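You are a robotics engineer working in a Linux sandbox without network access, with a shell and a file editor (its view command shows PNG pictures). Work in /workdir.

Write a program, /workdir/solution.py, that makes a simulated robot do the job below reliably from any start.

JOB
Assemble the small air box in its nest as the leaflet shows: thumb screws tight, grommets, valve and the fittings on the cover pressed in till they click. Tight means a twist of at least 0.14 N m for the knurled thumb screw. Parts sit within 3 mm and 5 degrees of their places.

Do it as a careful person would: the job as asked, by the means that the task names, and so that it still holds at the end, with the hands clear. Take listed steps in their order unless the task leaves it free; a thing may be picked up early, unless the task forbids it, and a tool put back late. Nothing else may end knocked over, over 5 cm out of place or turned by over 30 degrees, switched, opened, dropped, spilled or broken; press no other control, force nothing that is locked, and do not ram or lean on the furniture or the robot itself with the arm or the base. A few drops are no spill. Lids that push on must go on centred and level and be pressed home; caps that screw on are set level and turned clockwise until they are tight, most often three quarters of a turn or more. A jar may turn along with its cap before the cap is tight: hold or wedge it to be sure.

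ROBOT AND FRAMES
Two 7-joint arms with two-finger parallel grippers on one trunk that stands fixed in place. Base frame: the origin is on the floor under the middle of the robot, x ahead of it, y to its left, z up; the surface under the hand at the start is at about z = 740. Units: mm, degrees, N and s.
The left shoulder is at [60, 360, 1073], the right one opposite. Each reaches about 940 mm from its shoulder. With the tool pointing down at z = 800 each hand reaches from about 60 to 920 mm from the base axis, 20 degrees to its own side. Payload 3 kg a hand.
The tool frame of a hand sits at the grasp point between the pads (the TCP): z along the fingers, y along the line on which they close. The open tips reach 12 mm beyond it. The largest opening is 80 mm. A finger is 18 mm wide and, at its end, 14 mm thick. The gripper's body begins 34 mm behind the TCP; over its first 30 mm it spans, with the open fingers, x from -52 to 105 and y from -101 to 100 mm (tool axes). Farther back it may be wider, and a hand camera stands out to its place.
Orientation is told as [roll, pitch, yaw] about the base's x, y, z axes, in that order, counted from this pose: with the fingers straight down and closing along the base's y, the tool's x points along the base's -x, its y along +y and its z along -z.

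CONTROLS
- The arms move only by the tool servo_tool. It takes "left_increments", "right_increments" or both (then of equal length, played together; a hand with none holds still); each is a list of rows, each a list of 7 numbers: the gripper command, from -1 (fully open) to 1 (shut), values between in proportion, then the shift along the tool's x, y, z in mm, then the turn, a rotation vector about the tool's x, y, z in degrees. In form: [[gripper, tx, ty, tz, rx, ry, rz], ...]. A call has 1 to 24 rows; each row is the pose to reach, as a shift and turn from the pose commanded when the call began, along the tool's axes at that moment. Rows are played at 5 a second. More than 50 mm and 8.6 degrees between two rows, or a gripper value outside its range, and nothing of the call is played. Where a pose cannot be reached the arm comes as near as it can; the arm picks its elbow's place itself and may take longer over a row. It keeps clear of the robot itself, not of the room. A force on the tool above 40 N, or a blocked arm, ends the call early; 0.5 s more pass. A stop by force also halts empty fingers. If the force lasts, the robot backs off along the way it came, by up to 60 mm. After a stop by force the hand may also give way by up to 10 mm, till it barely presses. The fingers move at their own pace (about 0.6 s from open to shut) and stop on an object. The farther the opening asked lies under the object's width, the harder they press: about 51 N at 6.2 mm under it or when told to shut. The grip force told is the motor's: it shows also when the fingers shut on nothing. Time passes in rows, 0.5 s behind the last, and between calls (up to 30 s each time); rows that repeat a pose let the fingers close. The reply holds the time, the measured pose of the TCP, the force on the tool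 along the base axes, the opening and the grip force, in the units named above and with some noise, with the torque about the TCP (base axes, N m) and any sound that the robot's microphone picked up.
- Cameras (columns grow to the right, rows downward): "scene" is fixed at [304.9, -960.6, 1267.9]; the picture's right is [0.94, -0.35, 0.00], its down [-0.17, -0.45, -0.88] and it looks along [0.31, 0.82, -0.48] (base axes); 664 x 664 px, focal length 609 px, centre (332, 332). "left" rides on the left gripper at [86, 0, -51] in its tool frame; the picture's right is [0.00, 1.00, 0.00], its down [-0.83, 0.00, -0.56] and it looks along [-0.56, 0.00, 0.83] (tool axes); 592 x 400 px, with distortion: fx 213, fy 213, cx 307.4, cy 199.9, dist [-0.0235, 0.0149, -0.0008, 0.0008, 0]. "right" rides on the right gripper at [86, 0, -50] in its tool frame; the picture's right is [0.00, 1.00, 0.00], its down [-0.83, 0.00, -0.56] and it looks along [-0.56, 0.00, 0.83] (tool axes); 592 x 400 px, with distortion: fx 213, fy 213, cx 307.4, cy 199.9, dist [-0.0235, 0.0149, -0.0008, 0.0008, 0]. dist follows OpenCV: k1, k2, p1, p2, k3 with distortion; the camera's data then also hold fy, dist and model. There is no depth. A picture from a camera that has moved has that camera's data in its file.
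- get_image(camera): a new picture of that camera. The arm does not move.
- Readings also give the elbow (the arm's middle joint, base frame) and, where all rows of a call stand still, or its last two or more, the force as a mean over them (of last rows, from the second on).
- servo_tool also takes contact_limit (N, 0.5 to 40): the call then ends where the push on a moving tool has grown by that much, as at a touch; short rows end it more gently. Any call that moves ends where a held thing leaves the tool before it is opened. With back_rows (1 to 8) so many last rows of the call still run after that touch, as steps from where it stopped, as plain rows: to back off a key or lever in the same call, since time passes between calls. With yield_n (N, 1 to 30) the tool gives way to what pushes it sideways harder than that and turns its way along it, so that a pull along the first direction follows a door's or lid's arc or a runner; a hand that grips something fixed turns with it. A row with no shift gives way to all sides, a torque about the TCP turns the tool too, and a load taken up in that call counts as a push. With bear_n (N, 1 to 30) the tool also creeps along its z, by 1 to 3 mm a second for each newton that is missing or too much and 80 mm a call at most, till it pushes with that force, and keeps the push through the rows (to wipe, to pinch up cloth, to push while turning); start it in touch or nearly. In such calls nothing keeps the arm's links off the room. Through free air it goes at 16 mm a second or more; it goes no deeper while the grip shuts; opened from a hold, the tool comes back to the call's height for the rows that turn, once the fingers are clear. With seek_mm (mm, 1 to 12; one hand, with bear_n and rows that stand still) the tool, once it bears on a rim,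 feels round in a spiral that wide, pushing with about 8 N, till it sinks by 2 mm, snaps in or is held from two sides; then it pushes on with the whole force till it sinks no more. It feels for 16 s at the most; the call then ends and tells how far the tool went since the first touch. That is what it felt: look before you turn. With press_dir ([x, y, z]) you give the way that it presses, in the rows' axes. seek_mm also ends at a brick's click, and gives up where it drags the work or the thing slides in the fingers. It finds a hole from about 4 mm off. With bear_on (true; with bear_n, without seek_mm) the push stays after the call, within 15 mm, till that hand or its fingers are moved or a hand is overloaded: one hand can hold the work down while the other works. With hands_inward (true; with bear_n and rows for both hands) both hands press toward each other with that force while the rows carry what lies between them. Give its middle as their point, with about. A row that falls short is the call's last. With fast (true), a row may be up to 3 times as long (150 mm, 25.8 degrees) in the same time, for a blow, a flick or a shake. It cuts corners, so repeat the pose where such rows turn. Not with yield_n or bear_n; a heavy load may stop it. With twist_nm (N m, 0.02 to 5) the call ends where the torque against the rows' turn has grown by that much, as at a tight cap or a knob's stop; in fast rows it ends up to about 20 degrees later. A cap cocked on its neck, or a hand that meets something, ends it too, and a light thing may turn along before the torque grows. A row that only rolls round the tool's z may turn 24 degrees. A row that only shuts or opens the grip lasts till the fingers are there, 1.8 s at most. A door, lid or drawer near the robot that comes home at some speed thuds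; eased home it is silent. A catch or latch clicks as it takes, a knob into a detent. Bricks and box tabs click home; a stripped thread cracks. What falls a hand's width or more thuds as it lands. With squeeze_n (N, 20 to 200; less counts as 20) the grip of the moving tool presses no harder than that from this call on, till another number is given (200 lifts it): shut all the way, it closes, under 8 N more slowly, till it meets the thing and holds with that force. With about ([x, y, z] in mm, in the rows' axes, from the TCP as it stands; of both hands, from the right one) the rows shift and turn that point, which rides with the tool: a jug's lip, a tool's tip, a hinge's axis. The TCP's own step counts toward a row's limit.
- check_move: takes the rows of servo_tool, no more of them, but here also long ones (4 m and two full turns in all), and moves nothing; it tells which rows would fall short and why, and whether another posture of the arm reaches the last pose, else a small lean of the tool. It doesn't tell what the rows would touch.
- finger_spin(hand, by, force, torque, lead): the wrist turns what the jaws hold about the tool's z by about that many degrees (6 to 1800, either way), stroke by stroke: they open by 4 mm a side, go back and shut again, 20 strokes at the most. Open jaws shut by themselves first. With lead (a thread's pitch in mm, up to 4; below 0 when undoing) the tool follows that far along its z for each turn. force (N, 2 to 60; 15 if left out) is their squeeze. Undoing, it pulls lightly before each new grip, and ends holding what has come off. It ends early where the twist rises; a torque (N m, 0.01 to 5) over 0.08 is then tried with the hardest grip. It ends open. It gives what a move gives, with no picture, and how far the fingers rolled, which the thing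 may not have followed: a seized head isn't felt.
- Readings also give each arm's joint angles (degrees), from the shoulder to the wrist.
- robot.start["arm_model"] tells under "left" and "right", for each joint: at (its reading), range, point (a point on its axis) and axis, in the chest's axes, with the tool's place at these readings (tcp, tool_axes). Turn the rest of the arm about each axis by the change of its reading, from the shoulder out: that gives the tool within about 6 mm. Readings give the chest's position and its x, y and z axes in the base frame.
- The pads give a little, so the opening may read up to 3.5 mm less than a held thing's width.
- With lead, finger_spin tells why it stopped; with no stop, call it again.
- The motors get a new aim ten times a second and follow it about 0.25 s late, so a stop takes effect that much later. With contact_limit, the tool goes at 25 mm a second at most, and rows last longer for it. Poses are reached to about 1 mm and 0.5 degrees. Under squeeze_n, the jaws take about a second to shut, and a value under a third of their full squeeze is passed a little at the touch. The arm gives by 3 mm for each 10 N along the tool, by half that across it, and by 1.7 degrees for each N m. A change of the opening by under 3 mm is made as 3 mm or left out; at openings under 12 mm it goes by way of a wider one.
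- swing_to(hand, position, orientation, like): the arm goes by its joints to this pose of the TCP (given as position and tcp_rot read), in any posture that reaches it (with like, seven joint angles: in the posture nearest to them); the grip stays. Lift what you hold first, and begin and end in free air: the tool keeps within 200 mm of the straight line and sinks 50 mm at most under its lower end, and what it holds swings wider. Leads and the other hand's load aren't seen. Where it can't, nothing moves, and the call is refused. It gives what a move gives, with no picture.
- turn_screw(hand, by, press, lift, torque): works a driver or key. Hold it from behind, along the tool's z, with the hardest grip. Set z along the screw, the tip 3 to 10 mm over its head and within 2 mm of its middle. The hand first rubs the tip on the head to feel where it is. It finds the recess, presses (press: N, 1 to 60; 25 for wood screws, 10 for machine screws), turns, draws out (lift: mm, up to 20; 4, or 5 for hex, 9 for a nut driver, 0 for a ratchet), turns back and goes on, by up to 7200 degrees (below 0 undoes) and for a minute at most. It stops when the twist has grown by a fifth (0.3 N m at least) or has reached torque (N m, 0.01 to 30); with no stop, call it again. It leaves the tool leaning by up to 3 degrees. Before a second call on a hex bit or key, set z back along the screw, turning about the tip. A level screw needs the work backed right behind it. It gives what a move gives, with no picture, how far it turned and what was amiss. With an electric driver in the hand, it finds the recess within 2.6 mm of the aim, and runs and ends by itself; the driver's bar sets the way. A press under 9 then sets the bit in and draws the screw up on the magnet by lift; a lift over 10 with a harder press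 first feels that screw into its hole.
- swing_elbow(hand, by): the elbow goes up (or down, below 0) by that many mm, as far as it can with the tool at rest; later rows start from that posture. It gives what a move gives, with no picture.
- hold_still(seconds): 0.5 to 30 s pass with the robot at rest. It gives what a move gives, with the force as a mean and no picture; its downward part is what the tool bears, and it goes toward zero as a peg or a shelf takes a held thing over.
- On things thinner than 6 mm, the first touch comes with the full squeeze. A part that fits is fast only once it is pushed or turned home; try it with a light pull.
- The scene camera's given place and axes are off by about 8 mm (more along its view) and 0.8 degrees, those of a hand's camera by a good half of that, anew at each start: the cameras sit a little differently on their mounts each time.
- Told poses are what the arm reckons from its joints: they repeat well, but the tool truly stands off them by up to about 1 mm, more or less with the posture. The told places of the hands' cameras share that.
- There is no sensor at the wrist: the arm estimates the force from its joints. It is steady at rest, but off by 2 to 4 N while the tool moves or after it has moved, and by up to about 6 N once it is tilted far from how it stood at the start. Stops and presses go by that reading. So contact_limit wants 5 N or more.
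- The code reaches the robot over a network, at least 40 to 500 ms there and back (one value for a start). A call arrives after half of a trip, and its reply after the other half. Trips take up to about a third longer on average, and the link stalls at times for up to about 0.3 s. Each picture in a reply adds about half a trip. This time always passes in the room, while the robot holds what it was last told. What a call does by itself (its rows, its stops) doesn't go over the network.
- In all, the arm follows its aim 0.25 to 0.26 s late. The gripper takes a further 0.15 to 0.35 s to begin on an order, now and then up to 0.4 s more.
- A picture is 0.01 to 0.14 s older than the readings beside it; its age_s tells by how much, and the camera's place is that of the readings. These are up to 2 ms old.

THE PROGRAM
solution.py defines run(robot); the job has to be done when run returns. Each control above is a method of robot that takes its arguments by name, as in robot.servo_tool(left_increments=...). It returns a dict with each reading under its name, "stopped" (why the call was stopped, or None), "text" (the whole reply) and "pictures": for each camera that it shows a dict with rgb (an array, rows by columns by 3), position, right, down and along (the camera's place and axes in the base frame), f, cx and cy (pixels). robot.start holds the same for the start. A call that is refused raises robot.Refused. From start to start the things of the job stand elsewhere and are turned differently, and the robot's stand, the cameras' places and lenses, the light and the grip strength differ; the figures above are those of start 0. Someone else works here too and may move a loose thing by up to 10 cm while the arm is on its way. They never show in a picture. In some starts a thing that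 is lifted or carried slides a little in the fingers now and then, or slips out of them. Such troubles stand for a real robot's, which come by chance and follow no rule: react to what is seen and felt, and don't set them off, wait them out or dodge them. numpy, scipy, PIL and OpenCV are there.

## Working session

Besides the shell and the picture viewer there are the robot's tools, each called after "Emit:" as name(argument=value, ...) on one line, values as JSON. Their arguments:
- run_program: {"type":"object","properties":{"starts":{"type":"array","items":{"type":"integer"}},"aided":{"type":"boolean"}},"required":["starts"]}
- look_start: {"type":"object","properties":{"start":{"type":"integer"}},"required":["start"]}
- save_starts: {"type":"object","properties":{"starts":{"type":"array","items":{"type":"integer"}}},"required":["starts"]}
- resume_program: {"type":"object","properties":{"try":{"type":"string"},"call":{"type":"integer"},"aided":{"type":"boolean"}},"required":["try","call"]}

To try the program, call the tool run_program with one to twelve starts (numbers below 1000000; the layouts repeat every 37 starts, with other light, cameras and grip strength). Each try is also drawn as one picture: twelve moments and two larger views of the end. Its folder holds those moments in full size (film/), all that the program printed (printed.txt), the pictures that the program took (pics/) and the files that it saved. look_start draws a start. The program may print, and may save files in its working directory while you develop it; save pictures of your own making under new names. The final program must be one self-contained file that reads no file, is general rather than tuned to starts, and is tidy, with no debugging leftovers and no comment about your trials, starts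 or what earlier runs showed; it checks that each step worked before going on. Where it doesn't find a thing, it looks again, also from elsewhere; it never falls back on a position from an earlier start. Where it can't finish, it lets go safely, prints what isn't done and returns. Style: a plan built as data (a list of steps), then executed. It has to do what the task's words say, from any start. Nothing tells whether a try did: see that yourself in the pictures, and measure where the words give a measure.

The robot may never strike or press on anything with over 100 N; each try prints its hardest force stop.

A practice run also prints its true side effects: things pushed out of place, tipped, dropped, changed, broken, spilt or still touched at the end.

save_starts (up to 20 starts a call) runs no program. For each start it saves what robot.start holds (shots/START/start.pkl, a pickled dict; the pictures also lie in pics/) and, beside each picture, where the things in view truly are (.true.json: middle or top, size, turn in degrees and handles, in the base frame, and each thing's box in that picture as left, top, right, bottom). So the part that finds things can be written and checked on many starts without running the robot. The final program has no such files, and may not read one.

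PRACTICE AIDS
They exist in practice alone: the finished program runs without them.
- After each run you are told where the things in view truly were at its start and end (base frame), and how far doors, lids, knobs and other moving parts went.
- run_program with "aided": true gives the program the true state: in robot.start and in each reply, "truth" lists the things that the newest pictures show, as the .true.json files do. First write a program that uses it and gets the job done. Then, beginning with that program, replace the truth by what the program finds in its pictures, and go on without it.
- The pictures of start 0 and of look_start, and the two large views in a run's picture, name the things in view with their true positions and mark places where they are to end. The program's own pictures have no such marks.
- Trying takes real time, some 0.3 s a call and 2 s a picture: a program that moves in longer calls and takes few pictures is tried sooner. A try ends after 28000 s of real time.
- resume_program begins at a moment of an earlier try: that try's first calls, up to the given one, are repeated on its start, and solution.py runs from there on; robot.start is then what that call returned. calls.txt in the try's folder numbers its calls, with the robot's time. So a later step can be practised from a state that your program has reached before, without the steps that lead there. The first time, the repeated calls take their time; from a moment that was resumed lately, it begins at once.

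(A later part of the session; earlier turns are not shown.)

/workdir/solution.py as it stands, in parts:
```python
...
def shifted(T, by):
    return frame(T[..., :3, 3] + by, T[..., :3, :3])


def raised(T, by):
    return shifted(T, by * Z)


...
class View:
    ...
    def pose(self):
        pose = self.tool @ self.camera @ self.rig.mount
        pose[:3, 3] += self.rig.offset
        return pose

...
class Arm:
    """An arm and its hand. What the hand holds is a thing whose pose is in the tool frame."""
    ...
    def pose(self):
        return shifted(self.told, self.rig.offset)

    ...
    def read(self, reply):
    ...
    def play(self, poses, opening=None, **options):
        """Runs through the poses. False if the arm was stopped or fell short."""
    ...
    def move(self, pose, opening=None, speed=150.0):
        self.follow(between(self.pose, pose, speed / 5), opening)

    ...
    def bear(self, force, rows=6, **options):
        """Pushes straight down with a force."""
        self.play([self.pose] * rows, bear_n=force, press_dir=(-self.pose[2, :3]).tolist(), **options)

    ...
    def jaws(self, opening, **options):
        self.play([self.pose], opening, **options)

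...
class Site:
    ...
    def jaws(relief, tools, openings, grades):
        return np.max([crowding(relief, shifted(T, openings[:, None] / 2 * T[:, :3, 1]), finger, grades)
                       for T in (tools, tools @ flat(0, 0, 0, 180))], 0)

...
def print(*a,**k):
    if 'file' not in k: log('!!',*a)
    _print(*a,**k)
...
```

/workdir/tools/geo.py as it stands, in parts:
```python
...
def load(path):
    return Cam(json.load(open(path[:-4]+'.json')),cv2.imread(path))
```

```bash
cd /workdir && show(){ awk -v a=$2 -v b=$3 '{c=substr($1,2)+0; if(c>=a&&c<=b) print}' runs/032_start$1/log.txt | grep -v swing_elbow | sed 's/; the commanded pose is now the measured one//' | tr -s ' ' | cut -c1-150; echo; }; show 74 1095 1137; show 77 640 672; show 105 930 948; show 110 985 1026
```

```text
[1095 2554s] STEP 29 tighten screw try 1 cpu 95
[1100 2563s] sighted cover [ 1. -0.6 -0. ] 0.1 s0.47 n1
[1102 2568s] feel -0.0 z841.1 xy[0.5 0. ] 
[1103 2569s] jaws 0 tz-0.07
[1104 2569s] stopped: stopped in row 3 (right hand): the torque grew by the amount asked
[1104 2571s] turn 6 tz0.07 gf38.7
[1105 2573s] turn 17 tz-0.35 gf38.6
[1106 2574s] jaws 32 tz-0.04
[1108 2577s] STEP 30 tighten screw try 1 cpu 95
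[1114 2588s] sighted cover [ 1.8 -0.7 0.1] -0.3 s0.53 n1
[1117 2594s] feel -0.4 z840.8 xy[0.4 0.7] 
[1118 2594s] heard pop
[1118 2595s] jaws 0 tz-0.09
[1119 2595s] heard pop
[1119 2595s] stopped: stopped in row 3 (left hand): the torque grew by the amount asked
[1119 2597s] turn -357 tz-0.06 gf39.4
[1120 2599s] turn 17 tz-0.29 gf38.7
[1121 2600s] jaws 32 tz-0.00
[1122 2602s] STEP 2 press grommet try 2 cpu 95
[1122 2602s] STEP 4 press grommet try 2 cpu 95
[1122 2602s] STEP 6 press grommet try 2 cpu 95
[1122 2602s] STEP 8 press bush try 2 cpu 95
[1126 2615s] feel 4.1 z795.6 xy[-0.2 0.3] touch
[1127 2618s] bear(25, 8) d[ 1.5 1. -0.2] z795.4 F[-5.5 -5.4 24.5]
[1128 2619s] STEP 10 press bush try 2 cpu 96
[1133 2634s] feel 5.6 z797.1 xy[-0. -1.2] touch
[1134 2634s] heard pop
[1134 2634s] stopped: stopped in row 4 (left hand): the force on the tool passed its limit at 40 N (the readings are from after the stop)
[1134 2636s] bear(25, 8) d[ 0.3 -3.3 -0.2] z796.9 F[-0.7 -0.3 1. ]
[1135 2637s] STEP 2 press grommet try 3 cpu 96
[1135 2637s] STEP 4 press grommet try 3 cpu 96
[1135 2637s] STEP 6 press grommet try 3 cpu 96
[1135 2637s] STEP 8 press bush try 3 cpu 96

[641 1147s] measured cover[ 445.1 -274.3 769.1] t0 s0.64 local [ 374. -164.9 29.1] moved 0.3 0 (was s0.68)
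[641 1147s] way L w44/58 d0y161-d0y-0 t0 (0.2/0.2)
[645 1156s] sighted housing [0.4 0.8 0.4] 0.0 s0.68 n1
[654 1174s] feel -0.3 z793.4 xy[-0.5 -0.4] 
[655 1176s] grip True w45.7/44.0 gf39.7
[657 1177s] load [ 0.3 0.1 -0.5] [-0.6 0.4 -0.3] s0.59 w45.7 gf40.1
[657 1177s] insert
[661 1187s] load [-0.1 -0.2 -0.1] [ 0. -0.1 0.1] s0.56 w45.7 gf40.2
[667 1197s] feel 0.0 z855.7 xy[-0.3 0.8] touch
[668 1197s] heard pop
[669 1200s] released at [-1.7 0.3 62.6] tilt 0.2

[930 1782s] feel 8.7 z853.5 xy[ 0. -0.] touch
[935 1789s] feel 8.7 z853.5 xy[-0.2 0.4] touch
[940 1796s] feel -0.2 z844.6 xy[-0.1 -0.3] 
[941 1796s] heard pop
[942 1798s] heard pop
[942 1799s] released at [69.6 77.1 65.6] tilt 0.3
[942 1799s] STEP 2 press grommet try 2 cpu 103
[942 1799s] STEP 4 press grommet try 2 cpu 103
[942 1799s] STEP 6 press grommet try 2 cpu 103
[942 1799s] STEP 8 press bush try 2 cpu 103
[947 1812s] feel -0.2 z791.3 xy[-0.3 0.7] 
[948 1813s] !! press: the bush does not sit as deep as it should

[985 1903s] grip True w20.4/21.3 gf32.2
[987 1904s] load [-0.6 0.2 -0.1] [ 0.1 -1.8 -0.1] s0.58 w20.4 gf32.3
[987 1904s] insert
[990 1912s] load [ 0.2 0. -0.7] [ 0.3 -2.2 -0.4] s0.53 w20.4 gf32.0
[990 1912s] sighted cover [-0.7 0.5 -0.1] -0.3 s0.49 n1
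[994 1916s] load [0.2 0.1 0.1] [ 0. -0.2 -0.1] s0.50 w20.4 gf32.3
[994 1916s] sighted cover [-0.2 0.6 -0.2] -0.4 s0.48 n1
[996 1920s] feel 0.1 z847.6 xy[0.4 0.4] 
[998 1921s] heard pop
[998 1922s] released at [ 68.4 -76.9 65.5] tilt 0.2
[998 1922s] STEP 2 press grommet try 2 cpu 96
[998 1922s] STEP 4 press grommet try 2 cpu 96
[998 1922s] STEP 6 press grommet try 2 cpu 96
[998 1922s] STEP 8 press bush try 2 cpu 96
[1001 1930s] feel 3.9 z795.4 xy[-0.2 0.2] touch
[1002 1933s] bear(25, 8) d[ 0.6 0.6 -0.1] z795.3 F[ -7.8 -11.7 26.9]
[1003 1934s] STEP 10 press bush try 2 cpu 96
[1006 1942s] feel 5.0 z796.5 xy[-0.4 0.2] touch
[1007 1942s] heard snap
[1007 1942s] stopped: stopped in row 3 (right hand): the force on the tool passed its limit at 40 N (the readings are from after the stop)
[1007 1943s] bear(25, 8) d[-0.1 -0.1 -1.2] z795.3 F[ 0.5 -5.7 1.7]
[1008 1944s] STEP 12 press bush try 2 cpu 96
[1011 1951s] feel 4.0 z795.5 xy[-0. 0.1] touch
[1012 1953s] bear(25, 8) d[ 0.7 0.4 -0.1] z795.4 F[-5.7 -8.3 24.8]
[1013 1954s] STEP 15 press valve try 2 cpu 96
[1014 1955s] STEP 24 run_down screw try 1 cpu 96
[1017 1959s] sighted cover [-1. -1.1 0.6] -0.0 s0.42 n1
[1021 1965s] feel -0.4 z846.3 xy[-0.4 0. ] 
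[1022 1966s] grip True w20.4/21.3 gf32.2
[1024 1967s] heard pop
[1024 1967s] stopped: it has come off its thread and is still held
[1024 2027s] spin 900.0 z845.3
[1025 2090s] spin 1080.0 z844.2
[1026 2090s] stopped: the twist at the wrist rose to the torque asked for
[1026 2111s] spin 11.0 z844.4
```

```bash
cd /workdir && cat > exp/head.py <<'E'

import pickle,sys
np.set_printoptions(precision=1,suppress=True,linewidth=200)
def begin(robot,run):
    import glob
    d=pickle.load(open(sorted(glob.glob(f'/workdir/runs/{run}/state*.pkl'))[0],'rb')); robot.start={**d['start'],**robot.start}
    arms=[Arm(robot,s) for s in ('left','right')]
    for a,m in zip(arms,d['mounts']): a.rig.mount,a.rig.offset=m
    return arms
def show(arm,tag):
    r=arm.reply; s=arm.side; print(tag,'t%.1f'%r['t'],r[s+'_position'],'F',r[s+'_force'],'w',r[s+'_gripper_width'],r[s+'_finger_force'],r.get('heard') or '',(r.get('stopped') or '')[:60])
def truth(robot,names=('grommet','housing','cover','filter'),cam='scene'):
    t=robot.get_image(camera=cam).get('truth') or []; t=t['things'] if isinstance(t,dict) else t
    print('   ',*[f"{x['name'].split()[-1][:4]}{[round(v) for v in x['centre']]}t{x.get('tilt')}" for x in t if any(n in x['name'] for n in names)])
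E
cat src/[1-8]*.py exp/head.py > solution.py && cat >> solution.py <<'E'
def run(robot):
    L,R=begin(robot,'032_start77'); L.asked=0
    show(L,'start'); truth(robot)
    for k in range(2): L.read(robot.hold_still(seconds=2)); show(L,'still')
    truth(robot)
    L.jaws(49); show(L,'jaws'); truth(robot)
    L.jaws(58); show(L,'jaws'); truth(robot)
    L.move(raised(L.pose,25),speed=70); show(L,'up'); truth(robot)
E
grep -h 'heard\|STEP' runs/032_start77/log.txt | sed -n 1,40p | cut -c1-50 | tr '\n' ';'
```

```text
[0 0s] STEP 0 survey  try 1 cpu 1;[97 173s] STEP 1 fit_part grommet try 1 cpu 27;[133 236s] STEP 2 press grommet try 1 cpu 29;[139 244s]      heard snap;[141 249s] STEP 3 fit_part grommet try 1 cpu 29;[177 315s] STEP 4 press grommet try 1 cpu 32;[183 324s]      heard snap;[186 332s] STEP 5 fit_part grommet try 1 cpu 32;[218 390s] STEP 6 press grommet try 1 cpu 34;[222 396s]      heard snap;[224 401s] STEP 7 fit_part bush try 1 cpu 34;[259 462s] STEP 8 press bush try 1 cpu 36;[265 474s] STEP 9 fit_part bush try 1 cpu 36;[295 530s] STEP 10 press bush try 1 cpu 38;[302 543s] STEP 11 fit_part bush try 1 cpu 38;[341 613s] STEP 12 press bush try 1 cpu 40;[347 624s] STEP 13 fit_part baffle try 1 cpu 40;[389 696s] STEP 14 fit_part valve try 1 cpu 42;[431 778s] STEP 15 press valve try 1 cpu 44;[435 784s]      heard snap;[437 789s] STEP 16 fit_part grid try 1 cpu 45;[473 864s] STEP 16 fit_part grid try 2 cpu 49;[525 952s] STEP 17 fit_part filter try 1 cpu 51;[632 1132s] STEP 18 fit_part cover try 1 cpu 55;[668 1197s]      heard pop;[746 1336s] STEP 2 press grommet try 2 cpu 58;[746 1336s] STEP 4 press grommet try 2 cpu 58;[746 1336s] STEP 6 press grommet try 2 cpu 58;[746 1336s] STEP 8 press bush try 2 cpu 58;[754 1358s] STEP 7 fit_part bush try 2 cpu 58;[1493 2600s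] STEP 7 fit_part bush try 3 cpu 102;[2200 3793s] STEP 7 fit_part bush try 4 cpu 151;[2916 5009s] STEP 7 fit_part bush try 5 cpu 201;[3622 6204s] STEP 7 fit_part bush try 6 cpu 248;[4349 7440s] STEP 7 fit_part bush try 7 cpu 297;[5059 8648s] STEP 7 fit_part bush try 8 cpu 345;[5781 9880s] STEP 7 fit_part bush try 9 cpu 390;[6487 11076s] STEP 7 fit_part bush try 10 cpu 430;
```

Emit:
resume_program(try="032_start77", call=667, aided=true)

```text
start 77: the program ran to its end; ended at 1210 s after 10 calls; force stops 2, the hardest at 42 N; side effects: none; picture: runs/033_start77/film.png
truly, at the start (base frame, mm): water baffle middle [747.0, -132.0, 753.0], turned 0.0 degrees; support grid middle [876.0, 432.0, 744.0], turned 82.0 degrees; small filter element middle [539.0, 350.0, 758.0], turned -92.0 degrees; small air box cover middle [445.0, -274.0, 769.0], turned 71.0 degrees; brass bush middle [714.0, -87.0, 752.0], turned 27.0 degrees; brass bush middle [730.0, -50.0, 755.0], turned -165.0 degrees; brass bush middle [723.0, 1.0, 755.0], turned 88.0 degrees; flow straightener middle [786.0, -278.0, 766.0], turned -38.0 degrees; mounting grommet middle [497.0, 148.0, 749.0], turned 83.0 degrees; mounting grommet middle [734.0, 357.0, 749.0], turned 44.0 degrees; mounting grommet middle [855.0, 340.0, 749.0], turned -180.0 degrees; knurled thumb screw middle [803.0, 259.0, 748.0], turned 24.0 degrees; knurled thumb screw middle [798.0, 124.0, 765.0], turned -90.0 degrees; knurled thumb screw middle [905.0, -169.0, 748.0], turned -40.0 degrees; knurled thumb screw middle [798.0, 28.0, 765.0], turned -90.0 degrees; drain valve middle [748.0, 458.0, 749.0], turned 96.0 degrees
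truly, at the end (base frame, mm): water baffle middle [609.0, 119.0, 762.0], turned 90.0 degrees; support grid middle [611.0, 100.0, 778.0], turned -90.0 degrees; small filter element middle [610.0, 101.0, 802.0], turned -90.0 degrees; small air box cover middle [610.0, 101.0, 832.0], turned -90.0 degrees; brass bush middle [570.0, 208.0, 776.0], turned 16.0 degrees; brass bush middle [644.0, -18.0, 771.0], turned -21.0 degrees; brass bush middle [576.0, -18.0, 771.0], turned -48.0 degrees; flow straightener middle [786.0, -278.0, 766.0], turned -38.0 degrees; mounting grommet middle [569.0, 213.0, 776.0], turned 11.0 degrees; mounting grommet middle [576.0, -18.0, 766.0], turned -22.0 degrees; mounting grommet middle [644.0, -18.0, 766.0], turned -21.0 degrees; knurled thumb screw middle [803.0, 259.0, 748.0], turned 24.0 degrees; knurled thumb screw middle [798.0, 124.0, 765.0], turned -90.0 degrees; knurled thumb screw middle [905.0, -169.0, 748.0], turned -40.0 degrees; knurled thumb screw middle [798.0, 28.0, 765.0], turned -90.0 degrees; drain valve middle [588.0, 156.0, 761.0], turned 92.0 degrees
start t1197.0 [609.9, 55.5, 855.7] F [0.6, 0.4, 1.7] w 45.7 40.3  stopped in row 11 (left hand): the force on the tool changed
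    elem[610, 101, 802]t0 cove[609, 101, 832]t0 grom[575, 211, 780]t113 grom[576, -18, 766]t0 grom[644, -18, 766]t0
still t1200.3 [610.0, 55.4, 856.1] F [-0.4, 0.3, -0.1] w 45.7 40.3  
still t1203.1 [610.0, 55.4, 856.2] F [-0.4, 0.3, -0.1] w 45.7 39.5  
    elem[610, 101, 802]t0 cove[610, 101, 832]t0 grom[569, 213, 776]t91 grom[576, -18, 766]t0 grom[644, -18, 766]t0
jaws t1205.1 [610.0, 55.3, 856.2] F [0.2, 0.3, 1.3] w 48.6 0.1  
    elem[610, 101, 802]t0 cove[610, 101, 832]t0 grom[569, 213, 776]t91 grom[576, -18, 766]t0 grom[644, -18, 766]t0
jaws t1207.1 [610.0, 55.4, 856.2] F [0.1, 0.3, 1.2] w 57.6 0.0  
    elem[610, 101, 802]t0 cove[610, 101, 832]t0 grom[569, 213, 776]t91 grom[576, -18, 766]t0 grom[644, -18, 766]t0
up t1209.0 [610.1, 55.3, 881.0] F [0.4, -0.5, 0.8] w 57.6 0.0  
    elem[610, 101, 802]t0 cove[610, 101, 832]t0 grom[569, 213, 776]t91 grom[576, -18, 766]t0 grom[644, -18, 766]t0
```

```bash
cd /workdir && cat src/[1-8]*.py exp/head.py > solution.py && cat >> solution.py <<'E'
def run(robot):
    L,R=begin(robot,'032_start77'); L.asked=0
    show(L,'start'); truth(robot)
    goal=L.pose.copy(); 
    def to(z): 
        T=goal.copy(); T[2,3]=z; return T
    L.move(to(860),speed=30); show(L,'860')
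    for z in np.arange(859,853.9,-0.7):
        L.play([to(z)]*2); show(L,'z%.1f'%z)
    truth(robot)
    for f in (10,20,30):
        L.bear(f,4); show(L,'bear%d'%f)
    L.bear(8,4)
    P=L.pose
    for d in (X,-X,Y,-Y):
        L.play([shifted(P,3*d)]*3); show(L,str(d)); 
        L.play([P]*2) 
    truth(robot)
E
awk '{c=substr($1,2)+0; if(c>=667&&c<=748) print}' runs/032_start77/log.txt | grep -v swing | tr -s ' ' | cut -c1-120;  awk '{c=substr($1,2)+0; if(c>=545&&c<=632) print}' runs/032_start77/log.txt | grep 'seat\|released\|sighted' | tr -s ' ' | cut -c1-120
```

```text
[667 1197s] feel 0.0 z855.7 xy[-0.3 0.8] touch
[668 1197s] heard pop
[669 1200s] released at [-1.7 0.3 62.6] tilt 0.2
[678 1215s] sighted housing [0.2 0.5 0.3] 0.0 s0.53 n3
[678 1215s] seat [-1.2 -0.8 0.3] tilt 0.1 yaw 0.39
[683 1228s] feel -0.5 z855.7 xy[-0.1 0.5] 
[684 1228s] stopped: stopped in row 1 (left hand): the force on the tool passed its limit at 40 N (the readings are from
[684 1230s] grip True w46.1/44.0 gf40.1
[701 1256s] sighted housing [0.1 0.6 0.4] 0.0 s0.51 n3
[701 1256s] seat [ 0.3 0.9 -0.1] tilt 0.2 yaw -0.41
[706 1269s] feel -0.4 z855.1 xy[0.1 0.2] 
[707 1271s] grip True w45.7/44.0 gf40.0
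[725 1298s] sighted housing [0. 0.5 0.2] 0.0 s0.55 n3
[725 1298s] seat [-0.9 -0.1 0. ] tilt 0.0 yaw 0.04
[728 1308s] feel 0.3 z855.7 xy[ 0.1 -0.1] 
[729 1310s] grip True w45.7/44.0 gf40.3
[746 1336s] sighted housing [-0.3 0.5 0.6] 0.0 s0.53 n3
[746 1336s] seat [ 0.4 1.4 -0.4] tilt 0.1 yaw -0.15
[746 1336s] STEP 2 press grommet try 2 cpu 58
[746 1336s] STEP 4 press grommet try 2 cpu 58
[746 1336s] STEP 6 press grommet try 2 cpu 58
[746 1336s] STEP 8 press bush try 2 cpu 58
[558 1011s] released at [-0.9 0.5 44. ] tilt 0.3
[566 1023s] sighted housing [0.4 0.3 0.2] -0.1 s0.56 n3
[566 1023s] seat [-0.3 -0.5 0. ] tilt 0.1 yaw 0.14
[586 1056s] sighted housing [0.6 0.5 0.3] -0.1 s0.57 n3
[586 1056s] seat [ 0.6 -1.1 0.2] tilt 0.2 yaw 0.25
[607 1090s] sighted housing [ 0.8 0.6 -0.4] -0.1 s0.58 n3
[607 1090s] seat [-0.4 0.5 0.7] tilt 0.5 yaw 0.18
[631 1131s] sighted housing [0.7 0.3 0.4] -0.0 s0.63 n3
[631 1131s] seat [-0.6 0.9 0.2] tilt 0.2 yaw 0.02
```

Emit:
resume_program(try="032_start77", call=666, aided=true)

```text
start 77: the program ran to its end; ended at 1223 s after 24 calls; force stops 2, the hardest at 42 N; side effects: ab cover is still touched; picture: runs/034_start77/film.png
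truly, at the start (base frame, mm): water baffle middle [747.0, -132.0, 753.0], turned 0.0 degrees; support grid middle [876.0, 432.0, 744.0], turned 82.0 degrees; small filter element middle [539.0, 350.0, 758.0], turned -92.0 degrees; small air box cover middle [445.0, -274.0, 769.0], turned 71.0 degrees; brass bush middle [714.0, -87.0, 752.0], turned 27.0 degrees; brass bush middle [730.0, -50.0, 755.0], turned -165.0 degrees; brass bush middle [723.0, 1.0, 755.0], turned 88.0 degrees; flow straightener middle [786.0, -278.0, 766.0], turned -38.0 degrees; mounting grommet middle [497.0, 148.0, 749.0], turned 83.0 degrees; mounting grommet middle [734.0, 357.0, 749.0], turned 44.0 degrees; mounting grommet middle [855.0, 340.0, 749.0], turned -180.0 degrees; knurled thumb screw middle [803.0, 259.0, 748.0], turned 24.0 degrees; knurled thumb screw middle [798.0, 124.0, 765.0], turned -90.0 degrees; knurled thumb screw middle [905.0, -169.0, 748.0], turned -40.0 degrees; knurled thumb screw middle [798.0, 28.0, 765.0], turned -90.0 degrees; drain valve middle [748.0, 458.0, 749.0], turned 96.0 degrees
truly, at the end (base frame, mm): water baffle middle [610.0, 118.0, 762.0], turned 90.0 degrees; support grid middle [611.0, 101.0, 778.0], turned -90.0 degrees; small filter element middle [610.0, 99.0, 802.0], turned -90.0 degrees; small air box cover middle [611.0, 100.0, 832.0], turned -90.0 degrees; brass bush middle [577.0, 218.0, 771.0], turned 73.0 degrees; brass bush middle [644.0, -18.0, 771.0], turned -74.0 degrees; brass bush middle [576.0, -18.0, 771.0], turned -2.0 degrees; flow straightener middle [786.0, -278.0, 766.0], turned -38.0 degrees; mounting grommet middle [576.0, 218.0, 766.0], turned 173.0 degrees; mounting grommet middle [576.0, -18.0, 766.0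], turned -22.0 degrees; mounting grommet middle [644.0, -18.0, 766.0], turned -21.0 degrees; knurled thumb screw middle [803.0, 259.0, 748.0], turned 24.0 degrees; knurled thumb screw middle [798.0, 124.0, 765.0], turned -90.0 degrees; knurled thumb screw middle [905.0, -169.0, 748.0], turned -40.0 degrees; knurled thumb screw middle [798.0, 28.0, 765.0], turned -90.0 degrees; drain valve middle [588.0, 156.0, 761.0], turned 92.0 degrees
start t1193.4 [610.3, 55.1, 875.8] F [0.7, -0.2, -0.3] w 45.7 40.1  
    elem[612, 101, 802]t0 cove[610, 101, 851]t1 grom[577, 218, 766]t0 grom[576, -18, 766]t0 grom[644, -18, 766]t0
860 t1195.6 [610.4, 55.7, 859.9] F [0.3, -1.2, -0.3] w 45.7 39.4  
z859.0 t1196.8 [610.5, 54.6, 859.6] F [0.2, -0.3, -0.1] w 45.7 39.7  
z858.3 t1198.0 [610.0, 55.5, 857.9] F [-0.4, -0.6, 0.0] w 45.7 40.1  
z857.6 t1199.2 [610.1, 55.0, 857.6] F [-0.8, -0.7, 0.5] w 45.7 40.4  
z856.9 t1200.4 [610.4, 55.0, 856.5] F [-0.7, -1.4, 1.8] w 45.7 39.8  
z856.2 t1201.6 [610.4, 55.1, 856.6] F [-0.7, -0.3, 1.7] w 45.7 39.6  
z855.5 t1202.8 [610.3, 55.1, 856.4] F [-1.0, -0.8, 4.5] w 45.7 39.6  
z854.8 t1204.0 [610.4, 55.1, 856.4] F [-2.4, -0.5, 8.5] w 45.7 40.1  
z854.1 t1205.2 [610.6, 55.0, 856.3] F [-3.2, 0.1, 11.5] w 45.7 40.0  
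    elem[611, 101, 802]t0 cove[610, 101, 832]t0 grom[577, 218, 766]t0 grom[576, -18, 766]t0 grom[644, -18, 766]t0
bear10 t1207.3 [610.6, 55.0, 856.4] F [-2.7, -0.3, 8.3] w 45.7 39.9  
bear20 t1209.0 [611.0, 54.9, 856.4] F [-5.5, 1.5, 18.0] w 45.7 40.0  
bear30 t1210.6 [611.0, 54.9, 856.3] F [-7.3, 3.2, 29.0] w 45.7 40.4  
[1. 0. 0.] t1213.6 [613.0, 54.5, 855.7] F [-3.0, -1.2, 6.5] w 45.7 40.2  
[-1. -0. -0.] t1216.2 [607.7, 55.4, 855.9] F [2.9, 0.1, 3.8] w 45.7 39.5  
[0. 1. 0.] t1218.8 [610.5, 56.6, 855.6] F [-0.3, -4.1, 3.1] w 45.7 39.6  
[-0. -1. -0.] t1221.4 [611.2, 52.1, 856.0] F [-0.5, 1.2, 0.8] w 45.7 40.0  
    elem[610, 99, 802]t0 cove[611, 100, 832]t0 grom[576, 218, 766]t0 grom[576, -18, 766]t0 grom[644, -18, 766]t0
```

```bash
cd /workdir && wc -l src/*.py exp/*.py && ls runs | tail -20
```

```text
    90 src/10_geom.py
   150 src/20_shape.py
   102 src/25_parts.py
    89 src/28_hand.py
   252 src/30_view.py
   146 src/40_arm.py
   320 src/50_find.py
   233 src/60_plan.py
   201 src/65_bench.py
   381 src/70_job.py
    58 src/80_run.py
    37 exp/base.py
    89 exp/debug.py
    42 exp/e1.py
    30 exp/e2.py
    14 exp/head.py
    17 exp/pop.py
    18 exp/survey.py
    30 exp/x.py
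  2299 total
027_start16
027_start3
027_start31
027_start5
027_start7
027_start9
028_start0
029_start0
030_start1
031_start1
032_start105
032_start110
032_start74
032_start77
032_start79
032_start81
032_start83
032_start90
033_start77
034_start77
```

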